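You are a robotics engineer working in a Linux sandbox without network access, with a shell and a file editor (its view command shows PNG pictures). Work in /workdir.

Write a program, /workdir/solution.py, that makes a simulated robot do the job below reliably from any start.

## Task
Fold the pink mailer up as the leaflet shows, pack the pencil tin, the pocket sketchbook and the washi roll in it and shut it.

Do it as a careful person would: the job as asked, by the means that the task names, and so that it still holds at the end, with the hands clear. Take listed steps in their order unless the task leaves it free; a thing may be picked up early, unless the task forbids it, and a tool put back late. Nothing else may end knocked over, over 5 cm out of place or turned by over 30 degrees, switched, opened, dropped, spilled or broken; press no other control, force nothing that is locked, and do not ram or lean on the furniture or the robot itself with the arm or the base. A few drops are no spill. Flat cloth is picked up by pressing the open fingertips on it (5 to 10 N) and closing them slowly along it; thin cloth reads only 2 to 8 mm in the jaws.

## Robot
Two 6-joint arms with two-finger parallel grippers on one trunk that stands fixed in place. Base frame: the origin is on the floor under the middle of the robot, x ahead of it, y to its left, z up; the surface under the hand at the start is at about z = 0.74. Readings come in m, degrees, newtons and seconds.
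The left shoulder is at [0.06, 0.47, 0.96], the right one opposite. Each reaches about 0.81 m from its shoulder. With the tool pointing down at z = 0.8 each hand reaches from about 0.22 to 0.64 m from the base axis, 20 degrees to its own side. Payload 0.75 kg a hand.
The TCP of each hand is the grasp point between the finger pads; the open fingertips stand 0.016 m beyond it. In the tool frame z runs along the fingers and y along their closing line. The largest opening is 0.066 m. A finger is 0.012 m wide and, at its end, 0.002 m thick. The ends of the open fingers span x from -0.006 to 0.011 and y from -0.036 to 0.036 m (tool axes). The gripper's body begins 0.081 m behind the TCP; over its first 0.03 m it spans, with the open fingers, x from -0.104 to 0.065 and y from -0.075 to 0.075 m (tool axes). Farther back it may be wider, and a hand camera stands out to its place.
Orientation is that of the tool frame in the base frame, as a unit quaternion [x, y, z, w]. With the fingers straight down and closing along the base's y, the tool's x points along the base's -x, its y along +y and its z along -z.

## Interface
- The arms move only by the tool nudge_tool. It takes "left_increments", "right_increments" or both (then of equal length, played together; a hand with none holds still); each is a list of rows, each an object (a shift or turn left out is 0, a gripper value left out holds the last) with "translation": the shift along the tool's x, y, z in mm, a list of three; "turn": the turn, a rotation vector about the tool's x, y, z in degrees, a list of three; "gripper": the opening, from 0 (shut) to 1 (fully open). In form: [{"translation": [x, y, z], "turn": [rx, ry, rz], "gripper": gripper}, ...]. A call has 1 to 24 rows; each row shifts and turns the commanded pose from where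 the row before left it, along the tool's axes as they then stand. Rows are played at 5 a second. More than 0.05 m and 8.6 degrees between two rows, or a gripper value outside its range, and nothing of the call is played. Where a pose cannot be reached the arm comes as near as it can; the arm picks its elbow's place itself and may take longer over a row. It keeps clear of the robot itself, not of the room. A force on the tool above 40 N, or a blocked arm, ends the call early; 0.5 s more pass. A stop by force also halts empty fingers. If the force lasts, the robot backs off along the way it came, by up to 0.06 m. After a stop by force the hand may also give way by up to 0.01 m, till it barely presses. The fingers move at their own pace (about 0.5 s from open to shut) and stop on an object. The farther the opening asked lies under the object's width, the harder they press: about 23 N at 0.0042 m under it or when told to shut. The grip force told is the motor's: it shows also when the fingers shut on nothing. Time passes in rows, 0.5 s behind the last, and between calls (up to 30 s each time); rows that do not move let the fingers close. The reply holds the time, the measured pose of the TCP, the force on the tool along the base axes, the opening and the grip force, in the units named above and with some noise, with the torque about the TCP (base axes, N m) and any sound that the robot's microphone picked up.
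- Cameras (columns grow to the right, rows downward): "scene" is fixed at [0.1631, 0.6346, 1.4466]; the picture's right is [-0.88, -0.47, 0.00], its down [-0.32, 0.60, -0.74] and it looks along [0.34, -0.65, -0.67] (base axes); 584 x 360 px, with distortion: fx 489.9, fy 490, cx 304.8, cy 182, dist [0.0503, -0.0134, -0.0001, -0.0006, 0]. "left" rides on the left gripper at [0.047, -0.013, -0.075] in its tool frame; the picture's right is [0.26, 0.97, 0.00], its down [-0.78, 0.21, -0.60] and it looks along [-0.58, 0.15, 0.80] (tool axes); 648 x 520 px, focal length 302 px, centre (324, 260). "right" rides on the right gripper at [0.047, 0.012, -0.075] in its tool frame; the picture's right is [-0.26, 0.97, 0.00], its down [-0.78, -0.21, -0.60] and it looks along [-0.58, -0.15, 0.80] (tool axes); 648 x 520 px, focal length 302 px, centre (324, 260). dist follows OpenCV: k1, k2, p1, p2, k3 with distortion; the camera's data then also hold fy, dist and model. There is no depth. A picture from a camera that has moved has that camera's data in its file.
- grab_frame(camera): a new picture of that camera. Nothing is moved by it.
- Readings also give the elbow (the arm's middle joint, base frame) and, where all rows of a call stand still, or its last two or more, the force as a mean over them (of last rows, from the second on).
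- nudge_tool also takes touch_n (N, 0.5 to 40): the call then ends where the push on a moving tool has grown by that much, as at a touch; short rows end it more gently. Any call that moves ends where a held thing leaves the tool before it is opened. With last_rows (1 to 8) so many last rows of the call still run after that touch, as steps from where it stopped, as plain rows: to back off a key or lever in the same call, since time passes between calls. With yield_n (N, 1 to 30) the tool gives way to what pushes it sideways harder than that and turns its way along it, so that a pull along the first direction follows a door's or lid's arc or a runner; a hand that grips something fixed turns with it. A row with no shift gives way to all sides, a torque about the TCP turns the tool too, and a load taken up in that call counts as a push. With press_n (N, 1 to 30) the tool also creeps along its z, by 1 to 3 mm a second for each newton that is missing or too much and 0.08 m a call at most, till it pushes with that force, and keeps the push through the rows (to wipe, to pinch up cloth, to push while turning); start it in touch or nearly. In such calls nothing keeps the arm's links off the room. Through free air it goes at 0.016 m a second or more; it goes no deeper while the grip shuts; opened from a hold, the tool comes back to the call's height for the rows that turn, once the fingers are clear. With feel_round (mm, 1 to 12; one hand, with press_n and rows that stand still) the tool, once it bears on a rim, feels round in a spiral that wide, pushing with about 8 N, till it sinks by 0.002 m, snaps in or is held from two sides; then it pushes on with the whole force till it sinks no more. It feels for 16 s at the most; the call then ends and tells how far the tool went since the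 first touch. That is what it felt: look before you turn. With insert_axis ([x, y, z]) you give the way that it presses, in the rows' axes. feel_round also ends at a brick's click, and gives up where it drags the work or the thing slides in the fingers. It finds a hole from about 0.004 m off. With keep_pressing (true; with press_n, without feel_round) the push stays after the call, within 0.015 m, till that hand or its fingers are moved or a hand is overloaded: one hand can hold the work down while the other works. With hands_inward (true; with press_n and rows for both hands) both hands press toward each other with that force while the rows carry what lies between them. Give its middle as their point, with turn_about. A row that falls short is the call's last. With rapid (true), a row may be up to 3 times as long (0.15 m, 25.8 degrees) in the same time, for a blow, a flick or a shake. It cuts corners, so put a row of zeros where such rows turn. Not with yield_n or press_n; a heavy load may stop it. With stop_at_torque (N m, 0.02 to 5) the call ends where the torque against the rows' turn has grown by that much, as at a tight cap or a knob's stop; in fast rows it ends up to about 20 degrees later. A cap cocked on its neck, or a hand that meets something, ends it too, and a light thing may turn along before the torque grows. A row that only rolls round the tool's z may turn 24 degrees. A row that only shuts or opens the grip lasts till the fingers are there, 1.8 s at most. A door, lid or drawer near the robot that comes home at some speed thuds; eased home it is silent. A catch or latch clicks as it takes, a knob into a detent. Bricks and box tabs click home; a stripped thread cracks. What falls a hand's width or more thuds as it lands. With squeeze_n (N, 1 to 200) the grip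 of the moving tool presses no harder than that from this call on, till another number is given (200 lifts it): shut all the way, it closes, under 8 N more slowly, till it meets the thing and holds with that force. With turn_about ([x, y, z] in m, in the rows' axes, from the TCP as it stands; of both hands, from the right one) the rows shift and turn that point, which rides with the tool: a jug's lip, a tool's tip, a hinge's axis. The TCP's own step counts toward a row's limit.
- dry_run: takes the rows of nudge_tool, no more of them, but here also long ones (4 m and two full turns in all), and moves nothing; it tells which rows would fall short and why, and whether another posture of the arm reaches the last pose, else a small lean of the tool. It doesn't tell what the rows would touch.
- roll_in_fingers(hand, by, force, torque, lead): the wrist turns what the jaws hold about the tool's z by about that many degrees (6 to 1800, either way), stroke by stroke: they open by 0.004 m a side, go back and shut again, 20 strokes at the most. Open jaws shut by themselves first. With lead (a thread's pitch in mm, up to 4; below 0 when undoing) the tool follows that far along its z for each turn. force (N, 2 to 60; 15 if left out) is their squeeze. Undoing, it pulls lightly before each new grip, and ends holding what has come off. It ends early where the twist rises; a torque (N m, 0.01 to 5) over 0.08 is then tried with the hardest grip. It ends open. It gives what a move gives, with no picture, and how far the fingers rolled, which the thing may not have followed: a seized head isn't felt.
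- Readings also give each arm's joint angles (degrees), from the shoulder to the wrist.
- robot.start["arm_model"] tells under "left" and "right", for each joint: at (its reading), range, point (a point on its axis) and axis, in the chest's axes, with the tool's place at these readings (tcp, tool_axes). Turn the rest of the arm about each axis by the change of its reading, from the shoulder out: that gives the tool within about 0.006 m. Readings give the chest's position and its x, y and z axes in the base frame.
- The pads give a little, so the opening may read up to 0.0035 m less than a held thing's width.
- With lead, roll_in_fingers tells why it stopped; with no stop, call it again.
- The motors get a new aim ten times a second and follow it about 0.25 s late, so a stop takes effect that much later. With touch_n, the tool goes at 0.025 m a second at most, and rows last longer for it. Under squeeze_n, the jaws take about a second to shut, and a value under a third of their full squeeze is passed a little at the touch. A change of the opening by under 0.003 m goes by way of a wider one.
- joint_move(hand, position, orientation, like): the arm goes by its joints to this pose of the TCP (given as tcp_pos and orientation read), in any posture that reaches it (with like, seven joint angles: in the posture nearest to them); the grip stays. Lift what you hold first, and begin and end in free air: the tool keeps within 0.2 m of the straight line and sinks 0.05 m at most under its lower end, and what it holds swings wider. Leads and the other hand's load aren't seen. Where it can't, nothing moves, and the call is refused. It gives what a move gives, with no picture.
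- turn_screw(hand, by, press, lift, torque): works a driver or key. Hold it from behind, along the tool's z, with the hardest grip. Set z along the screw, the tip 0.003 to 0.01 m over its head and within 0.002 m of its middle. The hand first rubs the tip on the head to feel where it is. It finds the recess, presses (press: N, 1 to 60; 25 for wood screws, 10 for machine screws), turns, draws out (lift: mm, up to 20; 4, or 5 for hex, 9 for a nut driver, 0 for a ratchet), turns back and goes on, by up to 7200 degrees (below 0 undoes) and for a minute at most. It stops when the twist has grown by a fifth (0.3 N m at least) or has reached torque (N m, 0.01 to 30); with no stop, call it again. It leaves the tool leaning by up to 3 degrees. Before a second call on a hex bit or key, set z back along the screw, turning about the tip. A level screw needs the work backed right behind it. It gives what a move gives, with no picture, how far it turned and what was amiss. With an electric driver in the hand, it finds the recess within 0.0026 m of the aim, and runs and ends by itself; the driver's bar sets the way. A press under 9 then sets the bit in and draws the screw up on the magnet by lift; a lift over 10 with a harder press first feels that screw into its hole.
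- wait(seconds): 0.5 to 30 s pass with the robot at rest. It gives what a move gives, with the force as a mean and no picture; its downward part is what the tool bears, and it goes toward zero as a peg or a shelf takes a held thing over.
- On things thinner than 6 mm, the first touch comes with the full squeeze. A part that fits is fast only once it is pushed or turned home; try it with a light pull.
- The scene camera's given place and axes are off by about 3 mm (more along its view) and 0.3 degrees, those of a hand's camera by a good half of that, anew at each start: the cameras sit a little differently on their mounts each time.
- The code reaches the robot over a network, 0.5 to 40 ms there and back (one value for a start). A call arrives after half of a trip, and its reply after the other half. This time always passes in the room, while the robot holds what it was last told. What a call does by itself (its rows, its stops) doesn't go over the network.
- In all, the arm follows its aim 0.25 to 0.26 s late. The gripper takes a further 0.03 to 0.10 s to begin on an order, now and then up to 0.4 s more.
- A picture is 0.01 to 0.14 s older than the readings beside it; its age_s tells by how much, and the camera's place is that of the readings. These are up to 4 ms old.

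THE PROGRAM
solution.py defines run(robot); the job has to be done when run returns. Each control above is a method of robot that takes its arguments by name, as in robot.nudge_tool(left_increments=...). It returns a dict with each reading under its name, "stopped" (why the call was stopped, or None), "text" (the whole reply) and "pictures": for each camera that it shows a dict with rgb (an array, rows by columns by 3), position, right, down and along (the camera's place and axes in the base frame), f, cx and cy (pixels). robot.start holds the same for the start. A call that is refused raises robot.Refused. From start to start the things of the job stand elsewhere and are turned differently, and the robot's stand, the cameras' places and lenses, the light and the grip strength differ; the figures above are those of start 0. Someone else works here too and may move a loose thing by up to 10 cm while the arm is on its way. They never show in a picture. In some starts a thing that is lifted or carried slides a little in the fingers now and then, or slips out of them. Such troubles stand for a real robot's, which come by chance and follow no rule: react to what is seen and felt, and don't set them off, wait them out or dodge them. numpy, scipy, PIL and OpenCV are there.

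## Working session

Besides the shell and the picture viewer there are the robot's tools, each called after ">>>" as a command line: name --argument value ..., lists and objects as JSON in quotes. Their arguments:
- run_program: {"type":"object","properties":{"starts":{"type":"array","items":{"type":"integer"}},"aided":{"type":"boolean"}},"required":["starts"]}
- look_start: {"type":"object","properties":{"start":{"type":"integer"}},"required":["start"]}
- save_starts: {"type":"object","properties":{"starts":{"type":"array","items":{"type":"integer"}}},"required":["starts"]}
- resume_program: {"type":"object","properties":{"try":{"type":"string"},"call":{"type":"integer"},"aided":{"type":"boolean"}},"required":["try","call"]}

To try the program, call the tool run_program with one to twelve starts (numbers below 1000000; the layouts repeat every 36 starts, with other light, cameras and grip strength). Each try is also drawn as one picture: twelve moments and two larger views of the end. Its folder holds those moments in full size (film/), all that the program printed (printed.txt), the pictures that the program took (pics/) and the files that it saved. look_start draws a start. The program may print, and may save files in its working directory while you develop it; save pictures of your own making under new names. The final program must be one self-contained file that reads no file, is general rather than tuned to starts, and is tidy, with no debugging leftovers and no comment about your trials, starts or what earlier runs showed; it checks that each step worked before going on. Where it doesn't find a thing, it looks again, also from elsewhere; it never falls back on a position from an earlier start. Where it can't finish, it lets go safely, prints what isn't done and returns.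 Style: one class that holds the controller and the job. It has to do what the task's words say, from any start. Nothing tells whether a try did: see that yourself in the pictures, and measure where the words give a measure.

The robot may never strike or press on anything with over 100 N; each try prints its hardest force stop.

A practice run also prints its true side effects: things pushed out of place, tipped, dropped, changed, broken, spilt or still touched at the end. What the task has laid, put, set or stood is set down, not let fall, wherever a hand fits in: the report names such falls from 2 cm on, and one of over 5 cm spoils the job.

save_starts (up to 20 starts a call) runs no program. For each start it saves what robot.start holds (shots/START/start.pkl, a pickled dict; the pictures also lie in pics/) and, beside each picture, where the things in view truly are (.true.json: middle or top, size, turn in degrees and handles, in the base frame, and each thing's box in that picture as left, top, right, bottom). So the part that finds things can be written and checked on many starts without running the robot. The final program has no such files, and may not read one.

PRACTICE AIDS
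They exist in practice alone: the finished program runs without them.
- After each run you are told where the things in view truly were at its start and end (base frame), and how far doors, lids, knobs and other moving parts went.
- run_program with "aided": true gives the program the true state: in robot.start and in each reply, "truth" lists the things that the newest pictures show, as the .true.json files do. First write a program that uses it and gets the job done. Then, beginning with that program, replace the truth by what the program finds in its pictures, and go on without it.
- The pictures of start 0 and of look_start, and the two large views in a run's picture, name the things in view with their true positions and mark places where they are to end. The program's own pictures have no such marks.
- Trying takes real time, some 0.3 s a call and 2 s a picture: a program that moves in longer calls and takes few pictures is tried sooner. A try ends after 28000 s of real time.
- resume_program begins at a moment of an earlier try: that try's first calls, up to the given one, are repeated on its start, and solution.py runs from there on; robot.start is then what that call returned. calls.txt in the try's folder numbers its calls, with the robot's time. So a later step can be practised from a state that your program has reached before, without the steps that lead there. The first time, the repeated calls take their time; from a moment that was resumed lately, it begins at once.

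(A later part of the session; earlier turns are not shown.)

```bash
cd /workdir; ls; ls src dev runs; cat src/a_geom.py
```

```text
dev
o
pics
runs
shots
solution.py
src
start0
view
dev:
__pycache__
box.py
coll.py
kin.py
lib.py
model.py
montage.py
runs
sheet.py
t1.py
t10.py
t11.py
t12.py
t2.py
t2b.py
t3.py
t4.py
t5.py
t6.py
t7.py
t8.py
t9.py
tr.py
util.py

runs:
003_start2
004_start20
004_start25
004_start7
005_start25
006_start25
007_start25
008_start25
009_start25
010_start25
011_start29
012_start29
013_start29
014_start29
015_start29
016_start29
017_start29
018_start29
019_start29
020_start29
021_start29
022_start29

src:
a_geom.py
b_motion.py
"""Folds the roll-end mailer, packs it and shuts it. Lengths are in mm, angles in degrees, forces in N.

Box frame: origin under the middle of the base, x to the right side wall, y to the lid, z up.
"""
import functools
import itertools
from collections import namedtuple

import cv2
import numpy as np
from scipy.spatial import ConvexHull
from scipy.spatial.transform import Rotation

inv, norm = np.linalg.inv, np.linalg.norm
X, Y, Z = np.eye(3)
Halt = RuntimeError

# ---------------------------------------------------------------- the robot

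HANDS = ('left', 'right')
OTHER = {'left': 'right', 'right': 'left'}
SIDE = {'left': -1, 'right': 1}
SHOULDER = {'left': np.array([60., 470, 960]), 'right': np.array([60., -470, 960])}
SENSE = {'left': np.array([-1., 1, 1, -1, 1, -1]), 'right': np.ones(6)}
UPPER_ARM, BEND, FOREARM, HAND = np.hypot(300, 60), np.arctan2(60, 300), 300., 199.7
LIMITS = np.array([[-170, -100, 36, -168, 14, -170], [170, 68, 172, 168, 102, 170]], float)
DEAD_BAND = np.array([.2, .82, .42, .2, .28, .25])
STIFFNESS = np.array([1150, 4600, 4000, 900, 1100, 200.])  # N mm a degree
TIP, OPEN = np.array([4., 0, 16]), 66.
TABLE, PLATFORM = 740., (170., 833.)


def unit(v):
    return np.asarray(v, float) / norm(v)


def spin(axis, angle):
    return Rotation.from_rotvec(np.asarray(axis, float) * angle, degrees=True).as_matrix()


def rotvec(R):
    return Rotation.from_matrix(R).as_rotvec(degrees=True)


def frame(R=np.eye(3), p=0):
    T = np.eye(4)
    T[:3, :3], T[:3, 3] = R, p
    return T


def planar(x, y, yaw, z=TABLE):
    return frame(spin(Z, yaw), [x, y, z])


def heading(v):
    return np.degrees(np.arctan2(v[1], v[0]))


def wrap(angle, period=360):
    return (angle + period / 2) % period - period / 2


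def apply(T, points):
    return np.asarray(points, float) @ T[:3, :3].T + T[:3, 3]


def between(A, B, t):
    return frame(A[:3, :3] @ spin(rotvec(A[:3, :3].T @ B[:3, :3]), t), A[:3, 3] + (B[:3, 3] - A[:3, 3]) * t)


def apart(A, B):
    """Distance and angle between two poses."""
    return norm(A[:3, 3] - B[:3, 3]), np.degrees(np.arccos(np.clip((np.sum(A[:3, :3] * B[:3, :3]) - 1) / 2, -1, 1)))


def pointing(azimuth, tilt):
    """The direction that is tilt off straight down, toward azimuth."""
    a, t = np.radians([azimuth, tilt])
    return np.array([np.sin(t) * np.cos(a), np.sin(t) * np.sin(a), -np.cos(t)])


def aim(along, closing):
    z = unit(along)
    y = unit(closing - z * np.dot(closing, z))
    return np.stack([np.cross(y, z), y, z], 1)


def basic(k, angle):
    R = np.eye(3)
    i, j = (k + 1) % 3, (k + 2) % 3
    R[i, i] = R[j, j] = np.cos(angle)
    R[j, i] = np.sin(angle)
    R[i, j] = -R[j, i]
    return R


def chain(hand, q):
    """Joint axes, a point on each, and the tool's pose."""
    a = np.radians(q) * SENSE[hand]
    turret = basic(2, a[0])
    elbow = SHOULDER[hand] + turret @ basic(1, a[1]) @ [60, 0, 300]
    fore = turret @ basic(1, a[1] + a[2] - np.pi / 2)
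    wrist = elbow + fore[:, 0] * FOREARM
    rolled = fore @ basic(0, a[3])
    last = rolled @ basic(1, a[4]) @ basic(0, a[5])
    axes = np.array([Z, turret[:, 1], turret[:, 1], fore[:, 0], rolled[:, 1], last[:, 0]]) * SENSE[hand][:, None]
    points = np.array([SHOULDER[hand], SHOULDER[hand], elbow, wrist, wrist, wrist])
    return axes, points, frame(last @ basic(1, np.pi / 2), wrist + last[:, 0] * HAND)


def forward(hand, q):
    return chain(hand, q)[2]


def inverse(hand, T):
    """Joint angles for a tool pose; out of reach the elbow comes out straight, which lies beyond LIMITS."""
    last = T[:3, :3] @ basic(1, -np.pi / 2)
    w = T[:3, 3] - last[:, 0] * HAND - SHOULDER[hand]
    bend = np.arccos(np.clip((w @ w - UPPER_ARM ** 2 - FOREARM ** 2) / (2 * UPPER_ARM * FOREARM), -1, 1))
    a0, a2 = np.arctan2(w[1], w[0]), bend + BEND
    a1 = (np.arctan2(np.hypot(w[0], w[1]), w[2]) - BEND
          - np.arctan2(FOREARM * np.sin(bend), UPPER_ARM + FOREARM * np.cos(bend)))
    W = (basic(2, a0) @ basic(1, a1 + a2 - np.pi / 2)).T @ last
    wrist = np.arctan2(W[1, 0], -W[2, 0]), np.arccos(np.clip(W[0, 0], -1, 1)), np.arctan2(W[0, 1], W[0, 2])
    return np.degrees([a0, a1, a2, *wrist]) * SENSE[hand]


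def tip_jacobian(hand, q):
    axes, points, T = chain(hand, q)
    return np.cross(axes, apply(T, TIP) - points).T


def corners(xs, ys, zs):
    return np.array(list(itertools.product(xs, ys, zs)), float)


@functools.lru_cache(None)
def gripper(gap):
    """The hand as convex parts, the two fingers first: for each its planes and points along its edges."""
    g = gap / 2
    shapes = [np.r_[corners((-1.5, 9.5), (s * g, s * (g + 2.5)), (16,)),
                    corners((-27, 29), (s * (g + 4), s * (g + 25)), (-45, -72))] for s in (1, -1)]
    shapes += [corners((-26, 28), (-75, 75), (-99, -73)), corners((-34, 34), (-32, 32), (-230, -80)),
               corners((-110, -35), (-24, 24), (-137, -95)), corners((30, 63), (-26, 26), (-97, -68))]
    parts = []
    for shape in shapes:
        planes = np.unique(ConvexHull(shape).equations.round(5), axis=0)
        lies = np.abs(shape @ planes[:, :3].T + planes[:, 3]) < .01
        edges = [np.linspace(shape[i], shape[j], int(norm(shape[i] - shape[j]) / 16) + 2)
                 for i, j in itertools.combinations(range(len(shape)), 2) if (lies[i] & lies[j]).sum() >= 2]
        parts.append((planes, np.unique(np.concatenate(edges).round(2), axis=0)))
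    return parts


def hand_points(T, gap, parts=slice(None)):
    return apply(T, np.concatenate([points for _, points in gripper(round(gap))[parts]]))


def hand_distance(T, gap, cloud, parts=slice(None)):
    """How far the points of a cloud stay from the hand; below 0 inside it."""
    local = (cloud - T[:3, 3]) @ T[:3, :3]
    local = local[(np.abs(local - [-20, 0, -105]) < [135, 120, 165]).all(1)].T
    return min((planes[:, :3] @ local + planes[:, 3:]).max(0).min(initial=40) for planes, _ in gripper(round(gap))[parts])


# ---------------------------------------------------------------- the mailer

Panel = namedtuple('Panel', 'parent hinge out outline')
CARD = 3.
KEEPS = .6  # the share of a fold that the card keeps once it has been held for a while


def blank():
    """The panels of the flat blank: parent, a point of the crease, the way out from it, and the outline."""
    def both(half):
        return half + [(-x, y) for x, y in half[::-1]]

    def placed(outline, sx, sy=1):
        return [(x * sx, y * sy) for x, y in outline]

    ear = [(80, 54.5), (123, 54.5), (127.1, 58), (127.1, 96.3), (102.7, 110.7), (80, 112.4)]
    wing = [(72, 116), (84, 119.3), (97.3, 126.6), (112.4, 140.7), (125.8, 159), (125.8, 188.3), (72, 207.7)]
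    panels = {'base': (None, (0, 0), Y, both([(83.2, -51.5), (83.2, 51.5)])),
              'front wall': ('base', (0, -51.5), -Y, both([(80, -51.5), (80, -114.3)])),
              'back wall': ('base', (0, 51.5), Y, both([(80, 51.5), (80, 114.6)])),
              'lid': ('back wall', (0, 114.6), Y, both([(72, 114.6), (72, 214.4)])),
              'tuck flap': ('lid', (0, 214.4), Y, both([(67.3, 214.4), (67.3, 252), (64.4, 261), (57.7, 267.3), (49, 270.5)]))}
    for side, s in SIDE.items():
        for name, parent, x, outline in (
                ('front ear', 'front wall', 80, placed(ear, s, -1)),
                ('back ear', 'back wall', 80, placed(ear, s)),
                ('lid wing', 'lid', 72, placed(wing, s)),
                ('outer wall', 'base', 83.2, placed([(83.2, -53), (146.4, -53), (146.4, 53), (83.2, 53)], s)),
                ('wall top', f'{side} outer wall', 146.4, placed([(146.4, -48.5), (153.1, -48.7), (153.1, 48.7), (146.4, 48.5)], s)),
                ('inner wall', f'{side} wall top', 153.1, placed([(153.1, -48.7), (214, -45.9), (214, 45.9), (153.1, 48.7)], s))):
            panels[f'{side} {name}'] = (parent, (x * s, 0), X * s, outline)
    return {name: Panel(parent, np.array([*hinge, CARD / 2]), out, np.array(outline, float))
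            for name, (parent, hinge, out, outline) in panels.items()}


PANELS = blank()
CREASES = list(PANELS)[1:]


def panel_poses(fold):
    """For each panel the map from the flat blank into the box frame."""
    poses = {'base': np.eye(4)}
    for name in CREASES:
        panel = PANELS[name]
        R = spin(np.cross(panel.out, Z), fold[name])
        poses[name] = poses[panel.parent] @ frame(R, panel.hinge - R @ panel.hinge)
    return poses


@functools.lru_cache(None)
def panel_points(name):
    outline = PANELS[name].outline
    rim = [np.linspace(a, b, int(norm(a - b) / 5) + 2)[:-1] for a, b in zip(outline, np.roll(outline, -1, 0))]
    grid = corners(*[np.arange(lo, hi, 11) for lo, hi in zip(outline.min(0), outline.max(0))], [1])
    points = np.concatenate(rim + [grid[(grid @ ConvexHull(outline).equations.T).max(1) < -3, :2]])
    return np.c_[points, np.full(len(points), CARD / 2)]


def card_points(fold, without=()):
    """Points of the panels that stand clear of the table."""
    poses = panel_poses(fold)
    points = np.concatenate([apply(poses[name], panel_points(name)) for name in CREASES if name not in without])
    return points[points[:, 2] > 5]


Way = namedtuple('Way', 'pose gap force fold')


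def way(tip, R, gap=0., finger=0, force=(0, 0, 0), fold=None):
    """A waypoint in the box frame, by the tip of one finger (1, -1) or the point between the tips (0)."""
    return Way(frame(R, tip - R @ (TIP + Y * finger * gap / 2)), gap, np.array(force, float), fold or {})


def shifted(w, by):
    return w._replace(pose=frame(p=by) @ w.pose, force=np.zeros(3))


def sole(R, gap=0.):
    """How far the lowest corner of a fingertip (of both, if shut) lies under the tip's middle."""
    return 5 * abs(R[2, 0]) + (0 if gap else 2.5 * abs(R[2, 1]))
```

```bash
cd /workdir; cat src/b_motion.py; cat solution.py; cat o
```

```text
class Packer:
    """Controller and job."""

    def __init__(self, robot):
        self.robot, self.now = robot, robot.start
        self.offsets = {h: np.zeros(6) for h in HANDS}
        self.mount = {h: np.eye(4) for h in HANDS}
        self.bias = {h: np.array([0, .17, -.07, 0, 0, 0]) for h in HANDS}
        self.box = np.eye(4)
        self.fold = dict.fromkeys(CREASES, 0.)
        self.rear = np.inf
        self.holding = None
        self.commanded, self.goal, self.force, self.going, self.gap = {}, {}, {}, {}, {}
        self.take_readings()

    # ------------------------------------------------------------ moving

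    def joints(self, hand):
        return np.delete(np.array(self.now[f'{hand}_joint angles'], float), 2)

    def reading(self, hand):
        return frame(Rotation.from_quat(self.now[f'{hand}_orientation']).as_matrix(), np.array(self.now[f'{hand}_tcp_pos']) * 1000)

    def correction(self, hand, q, offsets):
        return forward(hand, q + offsets) @ inv(forward(hand, q))

    def pose(self, hand):
        """Where the tool truly is."""
        return self.correction(hand, self.joints(hand), self.offsets[hand]) @ self.reading(hand)

    def opening(self, hand):
        return max(0., self.now[f'{hand}_finger_gap'] * 1000)

    def here(self, hand):
        return Way(inv(self.box) @ self.goal[hand], self.gap[hand], self.box[:3, :3].T @ self.force[hand], {})

    def miss(self, hand):
        """From the fingertips' goal to where they are, in the box frame."""
        return self.box[:3, :3].T @ (apply(self.pose(hand), TIP) - apply(self.goal[hand], TIP))

    def take_readings(self):
        for hand in HANDS:
            self.commanded[hand], self.goal[hand] = self.reading(hand), self.pose(hand)
            self.force[hand], self.going[hand] = np.zeros(3), np.zeros(6)
            self.gap.setdefault(hand, OPEN)

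    def command(self, hand, T, force):
        """The pose to ask for so that the soft joints bring the tool to T, pushing with that force."""
        q = inverse(hand, T)
        self.going[hand] = np.clip(self.going[hand] + (q - inverse(hand, self.goal[hand])) / .12, -1, 1)
        self.goal[hand], self.force[hand] = T, force
        return forward(hand, q - self.offsets[hand] - self.bias[hand] + DEAD_BAND * self.going[hand]
                       + tip_jacobian(hand, q).T @ force / STIFFNESS)

    def rows(self, hand, ways, speed):
        rows = []
        for w in ways:
            A, B, gap = self.goal[hand], self.box @ w.pose, self.gap[hand]
            start, end = self.force[hand], self.box[:3, :3] @ w.force
            far, turn = apart(A, B)
            swing = np.abs(inverse(hand, B) - inverse(hand, A)).max()
            n = int(np.ceil(max(far / speed * 5, turn / 7, swing / 10, .01)))
            for t in np.arange(1, n + 1) / n:
                last, asked = self.commanded[hand], self.command(hand, between(A, B, t), start + (end - start) * t)
                cuts = int(max(np.array(apart(last, asked)) / [49, 8.5])) + 1
                step = inv(last) @ between(last, asked, 1 / cuts)
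                for _ in range(cuts):
                    shift = self.commanded[hand][:3, :3].T @ (asked[:3, 3] - last[:3, 3]) / cuts
                    self.commanded[hand] = self.commanded[hand] @ frame(step[:3, :3], shift)
                    rows.append({'translation': shift.tolist(), 'turn': rotvec(step[:3, :3]).tolist(),
                                 'gripper': float(np.clip((gap + (w.gap - gap) * t) / OPEN, 0, 1))})
            self.gap[hand] = w.gap
        return rows

    def move(self, paths, speed=120., rest=0, **options):
        """Plays waypoints, for one hand or both."""
        rows = {hand: self.rows(hand, ways, speed) for hand, ways in paths.items()}
        count = max(map(len, rows.values())) + rest
        for first in range(0, count, 24):
            part = {f'{hand}_increments': [own[i] if i < len(own) else {} for i in range(first, min(count, first + 24))]
                    for hand, own in rows.items()}
            self.now = self.robot.nudge_tool(**part, **options)
            if self.now['stopped']:
                self.take_readings()
                raise Halt(self.now['stopped'])

    def wait(self, seconds):
        self.now = self.robot.wait(seconds=seconds)

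    def settle(self, hand, within=1.2, tries=3, weights=(1, 1, 1)):
        """Takes out the error that the friction of the first three joints leaves."""
        for _ in range(tries):
            miss = self.miss(hand) * weights
            if norm(miss) < within:
                return
            J = tip_jacobian(hand, inverse(hand, self.goal[hand]))[:, :3]
            errors = np.linalg.solve(J, self.box[:3, :3] @ -miss)
            for j in np.flatnonzero(norm(J, axis=0) * np.abs(errors) > .5):
                slack = 1 - self.going[hand][j] * np.sign(errors[j])
                self.going[hand][j] += np.sign(errors[j]) * min(slack, 1.5)
                if slack < .6:
                    self.bias[hand][j] = np.clip(self.bias[hand][j] - .9 * np.degrees(errors[j]), -1.5, 1.5)
            self.move({hand: [self.here(hand)]})

    # ------------------------------------------------------------ planning

    def reach(self, hand, w):
        """How far a waypoint keeps from the joints' limits, the robot's platform, the leaflet and the table."""
        T = self.box @ w.pose
        q = inverse(hand, T)
        room = min((q - LIMITS[0]).min(), (LIMITS[1] - q).min())
        if room < -10:
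            return room
        points = hand_points(T, w.gap)
        return min(room, np.maximum(points[:, 0] - PLATFORM[0], points[:, 2] - PLATFORM[1]).min() - 14,
                   np.maximum(self.rear + .3 * (points[:, 2] - TABLE) - points[:, 0], points[:, 2] - TABLE - 275).min(),
                   hand_points(w.pose, w.gap, slice(2, None))[:, 2].min() - 8)

    def arm_points(self, hand, w):
        """Points of the hand and of its forearm, with a margin."""
        elbow, wrist = apply(inv(self.box), chain(hand, inverse(hand, self.box @ w.pose))[1][2:4])
        forearm = np.linspace(wrist, elbow, 12)[:, None] + np.r_[np.eye(3), -np.eye(3)] * 38
        return np.r_[hand_points(w.pose, w.gap), forearm.reshape(-1, 3)]

    def clearance(self, hand, ways, touching=(), floor=-np.inf):
        """The least room along a stroke; the fingers may meet the panels that they work on."""
        room = np.inf
        for w in ways:
            room = min(room, self.reach(hand, w))
            if room <= floor:
                return room
        for w in ways:
            fold = {**self.fold, **w.fold}
            room = min(room, hand_distance(w.pose, w.gap, card_points(fold), slice(2, None)) - 5,
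                       hand_distance(w.pose, w.gap, card_points(fold, touching), slice(2)) + 2)
            if room <= floor:
                break
        return room

    def ranked(self, hand, strokes, touching=(), enough=10.):
        """Strokes with their room, the roomiest first; among those with enough, the earlier one."""
        rated, floor = [], -8.
        for stroke in strokes:
            room = min(enough, self.clearance(hand, stroke, touching, floor))
            if room > floor:
                rated.append((room, stroke))
                floor = max(floor, room - 6)
        return sorted(rated, key=lambda pair: -pair[0])

    def plan_hold(self, hand, spots, cloud, enough=10.):
        """A pose for pressing on the card with shut fingers, clear of the cloud."""
        best, floor = None, -8.
        cloud = cloud[np.unique((cloud / 5).round() @ [1e6, 1e3, 1], return_index=True)[1]]
        inward = 90 + 90 * SIDE[hand]
        for spot, tilt, turn, roll in itertools.product(spots, (24, 32, 16, 40, 8, 48), (0, 15, -15, 30, -30, 50, -50, 75, -75), range(0, 360, 30)):
            R = aim(pointing(inward + turn, tilt), spin(Z, roll) @ X)
            w = way(np.array([*spot[:2], CARD + sole(R)]), R)
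            room = min(enough, self.reach(hand, w))
            if room > floor:
                room = min(room, hand_distance(w.pose, 0, cloud), self.reach(hand, shifted(w, -R[:, 2] * 70)))
            if room > floor:
                best, floor = w, room
                if room >= enough:
                    break
        return floor, best

    def plan(self, hand, strokes, spots, touching=()):
        """The best pair of a stroke for one hand and a hold for the other."""
        best = -8., None, None
        for room, stroke in self.ranked(hand, strokes, touching)[:8]:
            if room <= best[0] + 1:
                break
            swept = np.concatenate([self.arm_points(hand, w) for w in stroke])
            margin = swept[::3, None] + np.r_[np.eye(3), -np.eye(3)] * 8
            cloud = np.concatenate([margin.reshape(-1, 3)] + [card_points({**self.fold, **w.fold}) for w in stroke])
            free, hold = self.plan_hold(OTHER[hand], spots, cloud, room)
            if free > best[0]:
                best = free, stroke, hold
        if best[1] is None:
            raise Halt('no room for the hands')
        self.say('plan', hand, round(best[0], 1))
        return best[1:]

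    def parked(self, hand):
        return Way(inv(self.box) @ frame(aim(-Z, Y), [330, -330 * SIDE[hand], 1020]), self.gap[hand], np.zeros(3), {})

    def travel(self, hand, to):
        """Goes by the joints to a waypoint in free air, round the card and the other hand."""
        def leg(a, b):
            qa, qb = inverse(hand, self.box @ a.pose), inverse(hand, self.box @ b.pose)
            n = int(max(np.abs(qb - qa).max() / 9.5, *(np.array(apart(a.pose, b.pose)) / [32, 6.6]))) + 1
            return [Way(inv(self.box) @ forward(hand, qa + (qb - qa) * t), a.gap + (b.gap - a.gap) * t, np.zeros(3), {})
                    for t in np.arange(1, n + 1) / n]

        def room(w):
            return min(self.reach(hand, w) + 12, hand_distance(w.pose, w.gap, cloud), hand_points(w.pose, w.gap)[:, 2].min() - 10)

        start = self.here(hand)
        cloud = np.r_[card_points(self.fold), self.arm_points(OTHER[hand], self.here(OTHER[hand]))]
        outward = unit(self.box[:3, :3].T @ (SHOULDER[hand] - self.box[:3, 3]) * [1, 1, 0])
        lifts = [[]] + [[Z * up + outward * out] for up, out in ((60, 10), (120, 40), (60, 90), (170, 90))]
        needed = min(14, room(start) - 1, room(to) - 1)
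        best = -np.inf, None
        for via, a, b in sorted(itertools.product(([], [self.parked(hand)]), lifts, lifts),
                                key=lambda r: 250 * len(r[0]) + sum(map(norm, r[1] + r[2]))):
            stops = [start] + [shifted(start, s) for s in a] + via + [shifted(to, s) for s in b] + [to]
            path, least = sum(map(leg, stops[:-1], stops[1:]), []), np.inf
            for w in path:
                least = min(least, room(w))
                if least <= best[0]:
                    break
            best = max(best, (least, path), key=lambda pair: pair[0])
            if least >= needed:
                break
        self.say('travel', hand, round(best[0]), round(needed), len(best[1]))
        self.move({hand: best[1]}, 200, rest=1)

    # ------------------------------------------------------------ holding the card down

    def hold(self, hand, w, force=14.):
        back = -w.pose[:3, 2] + Z
        self.travel(hand, shifted(w, back * 40))
        self.move({hand: [shifted(w, back * 5)]})
        self.settle(hand, 2.5, 2, (1, 1, 0))
        self.move({hand: [w, w._replace(force=-Z * force)]}, 30)
        self.holding = hand

    def let_go(self):
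        if self.holding:
            hand, self.holding = self.holding, None
            self.goal[hand] = self.pose(hand)
            w = self.here(hand)
            self.move({hand: [shifted(w, Z * 2), shifted(w, Z * 10)]}, 30)
            self.move({hand: [shifted(w, (Z - w.pose[:3, 2]) * 40)]})

import sys; sys.path.insert(0,'/workdir/dev')
from lib import *
@guarded
def run(robot,box):
        b=Bot4(robot,('011_start29',36));box.append(b)
        b.up('right',.08);b.up('left',.05);b.locate('right')
        b.travel('right',mk(DOWN,[.33,-.3,.95]))
        b.hold('left',(-38,28),0,24,[0,-1,0],14)
        X=22;tl=8
        RR,f=b.flip('right','FW',(X,-114.3),N=8,top=40,steps=2,high=90);b.near(b.A())
        b.move(.05,right=[b.at([X,-108,45],RR,f),b.at([X,-122,20],RR,f)]);b.angles('right','rel')
        X=65
        b.move(right=[b.at([X,-121,20],RR,f),b.at([X,-119,4],RR,f)])
        b.mark('rel')
        dn=np.array([0,np.sin(rad(tl+5)),-np.cos(rad(tl+5))])
        def P(a,pre=1):
            p=on('FW',[X,-114.3,0],FW=a)+dn*11 if a<80 else on('FW',[X,-103.3,0],FW=a)
            return (b.at(p+[0,3,0],RR,f),[0,pre*(3 if a<60 else 1.5),0])
        cur=12
        b.move(.03,right=P(12))
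        def go(a,hold=1,pre=1):
            nonlocal cur
            b.move(.06,right=[P(x,pre) for x in np.linspace(cur,a,12)],hold=hold);cur=a
        for top,w in ((95,0),(95,10),(95,30),(95,90),(120,0),(135,0),(150,0)):
            go(top);b.say((top,w),'F',b.res('right'),b.tip('right',f),b.tip('left'));b.angles('right');b.near(b.A())
            assert b.A()['FW']>80
            while w>0: b.wait(min(w,30));w-=30
            go(top*.35,pre=0);b.angles('right','released');b.mark()
#!/bin/bash
grep -v -e '^[0-9]* view' $(ls -d /workdir/runs/* | tail -1)/out.txt | sed 's/array//g; s/np.float64//g; s/  */ /g'
```

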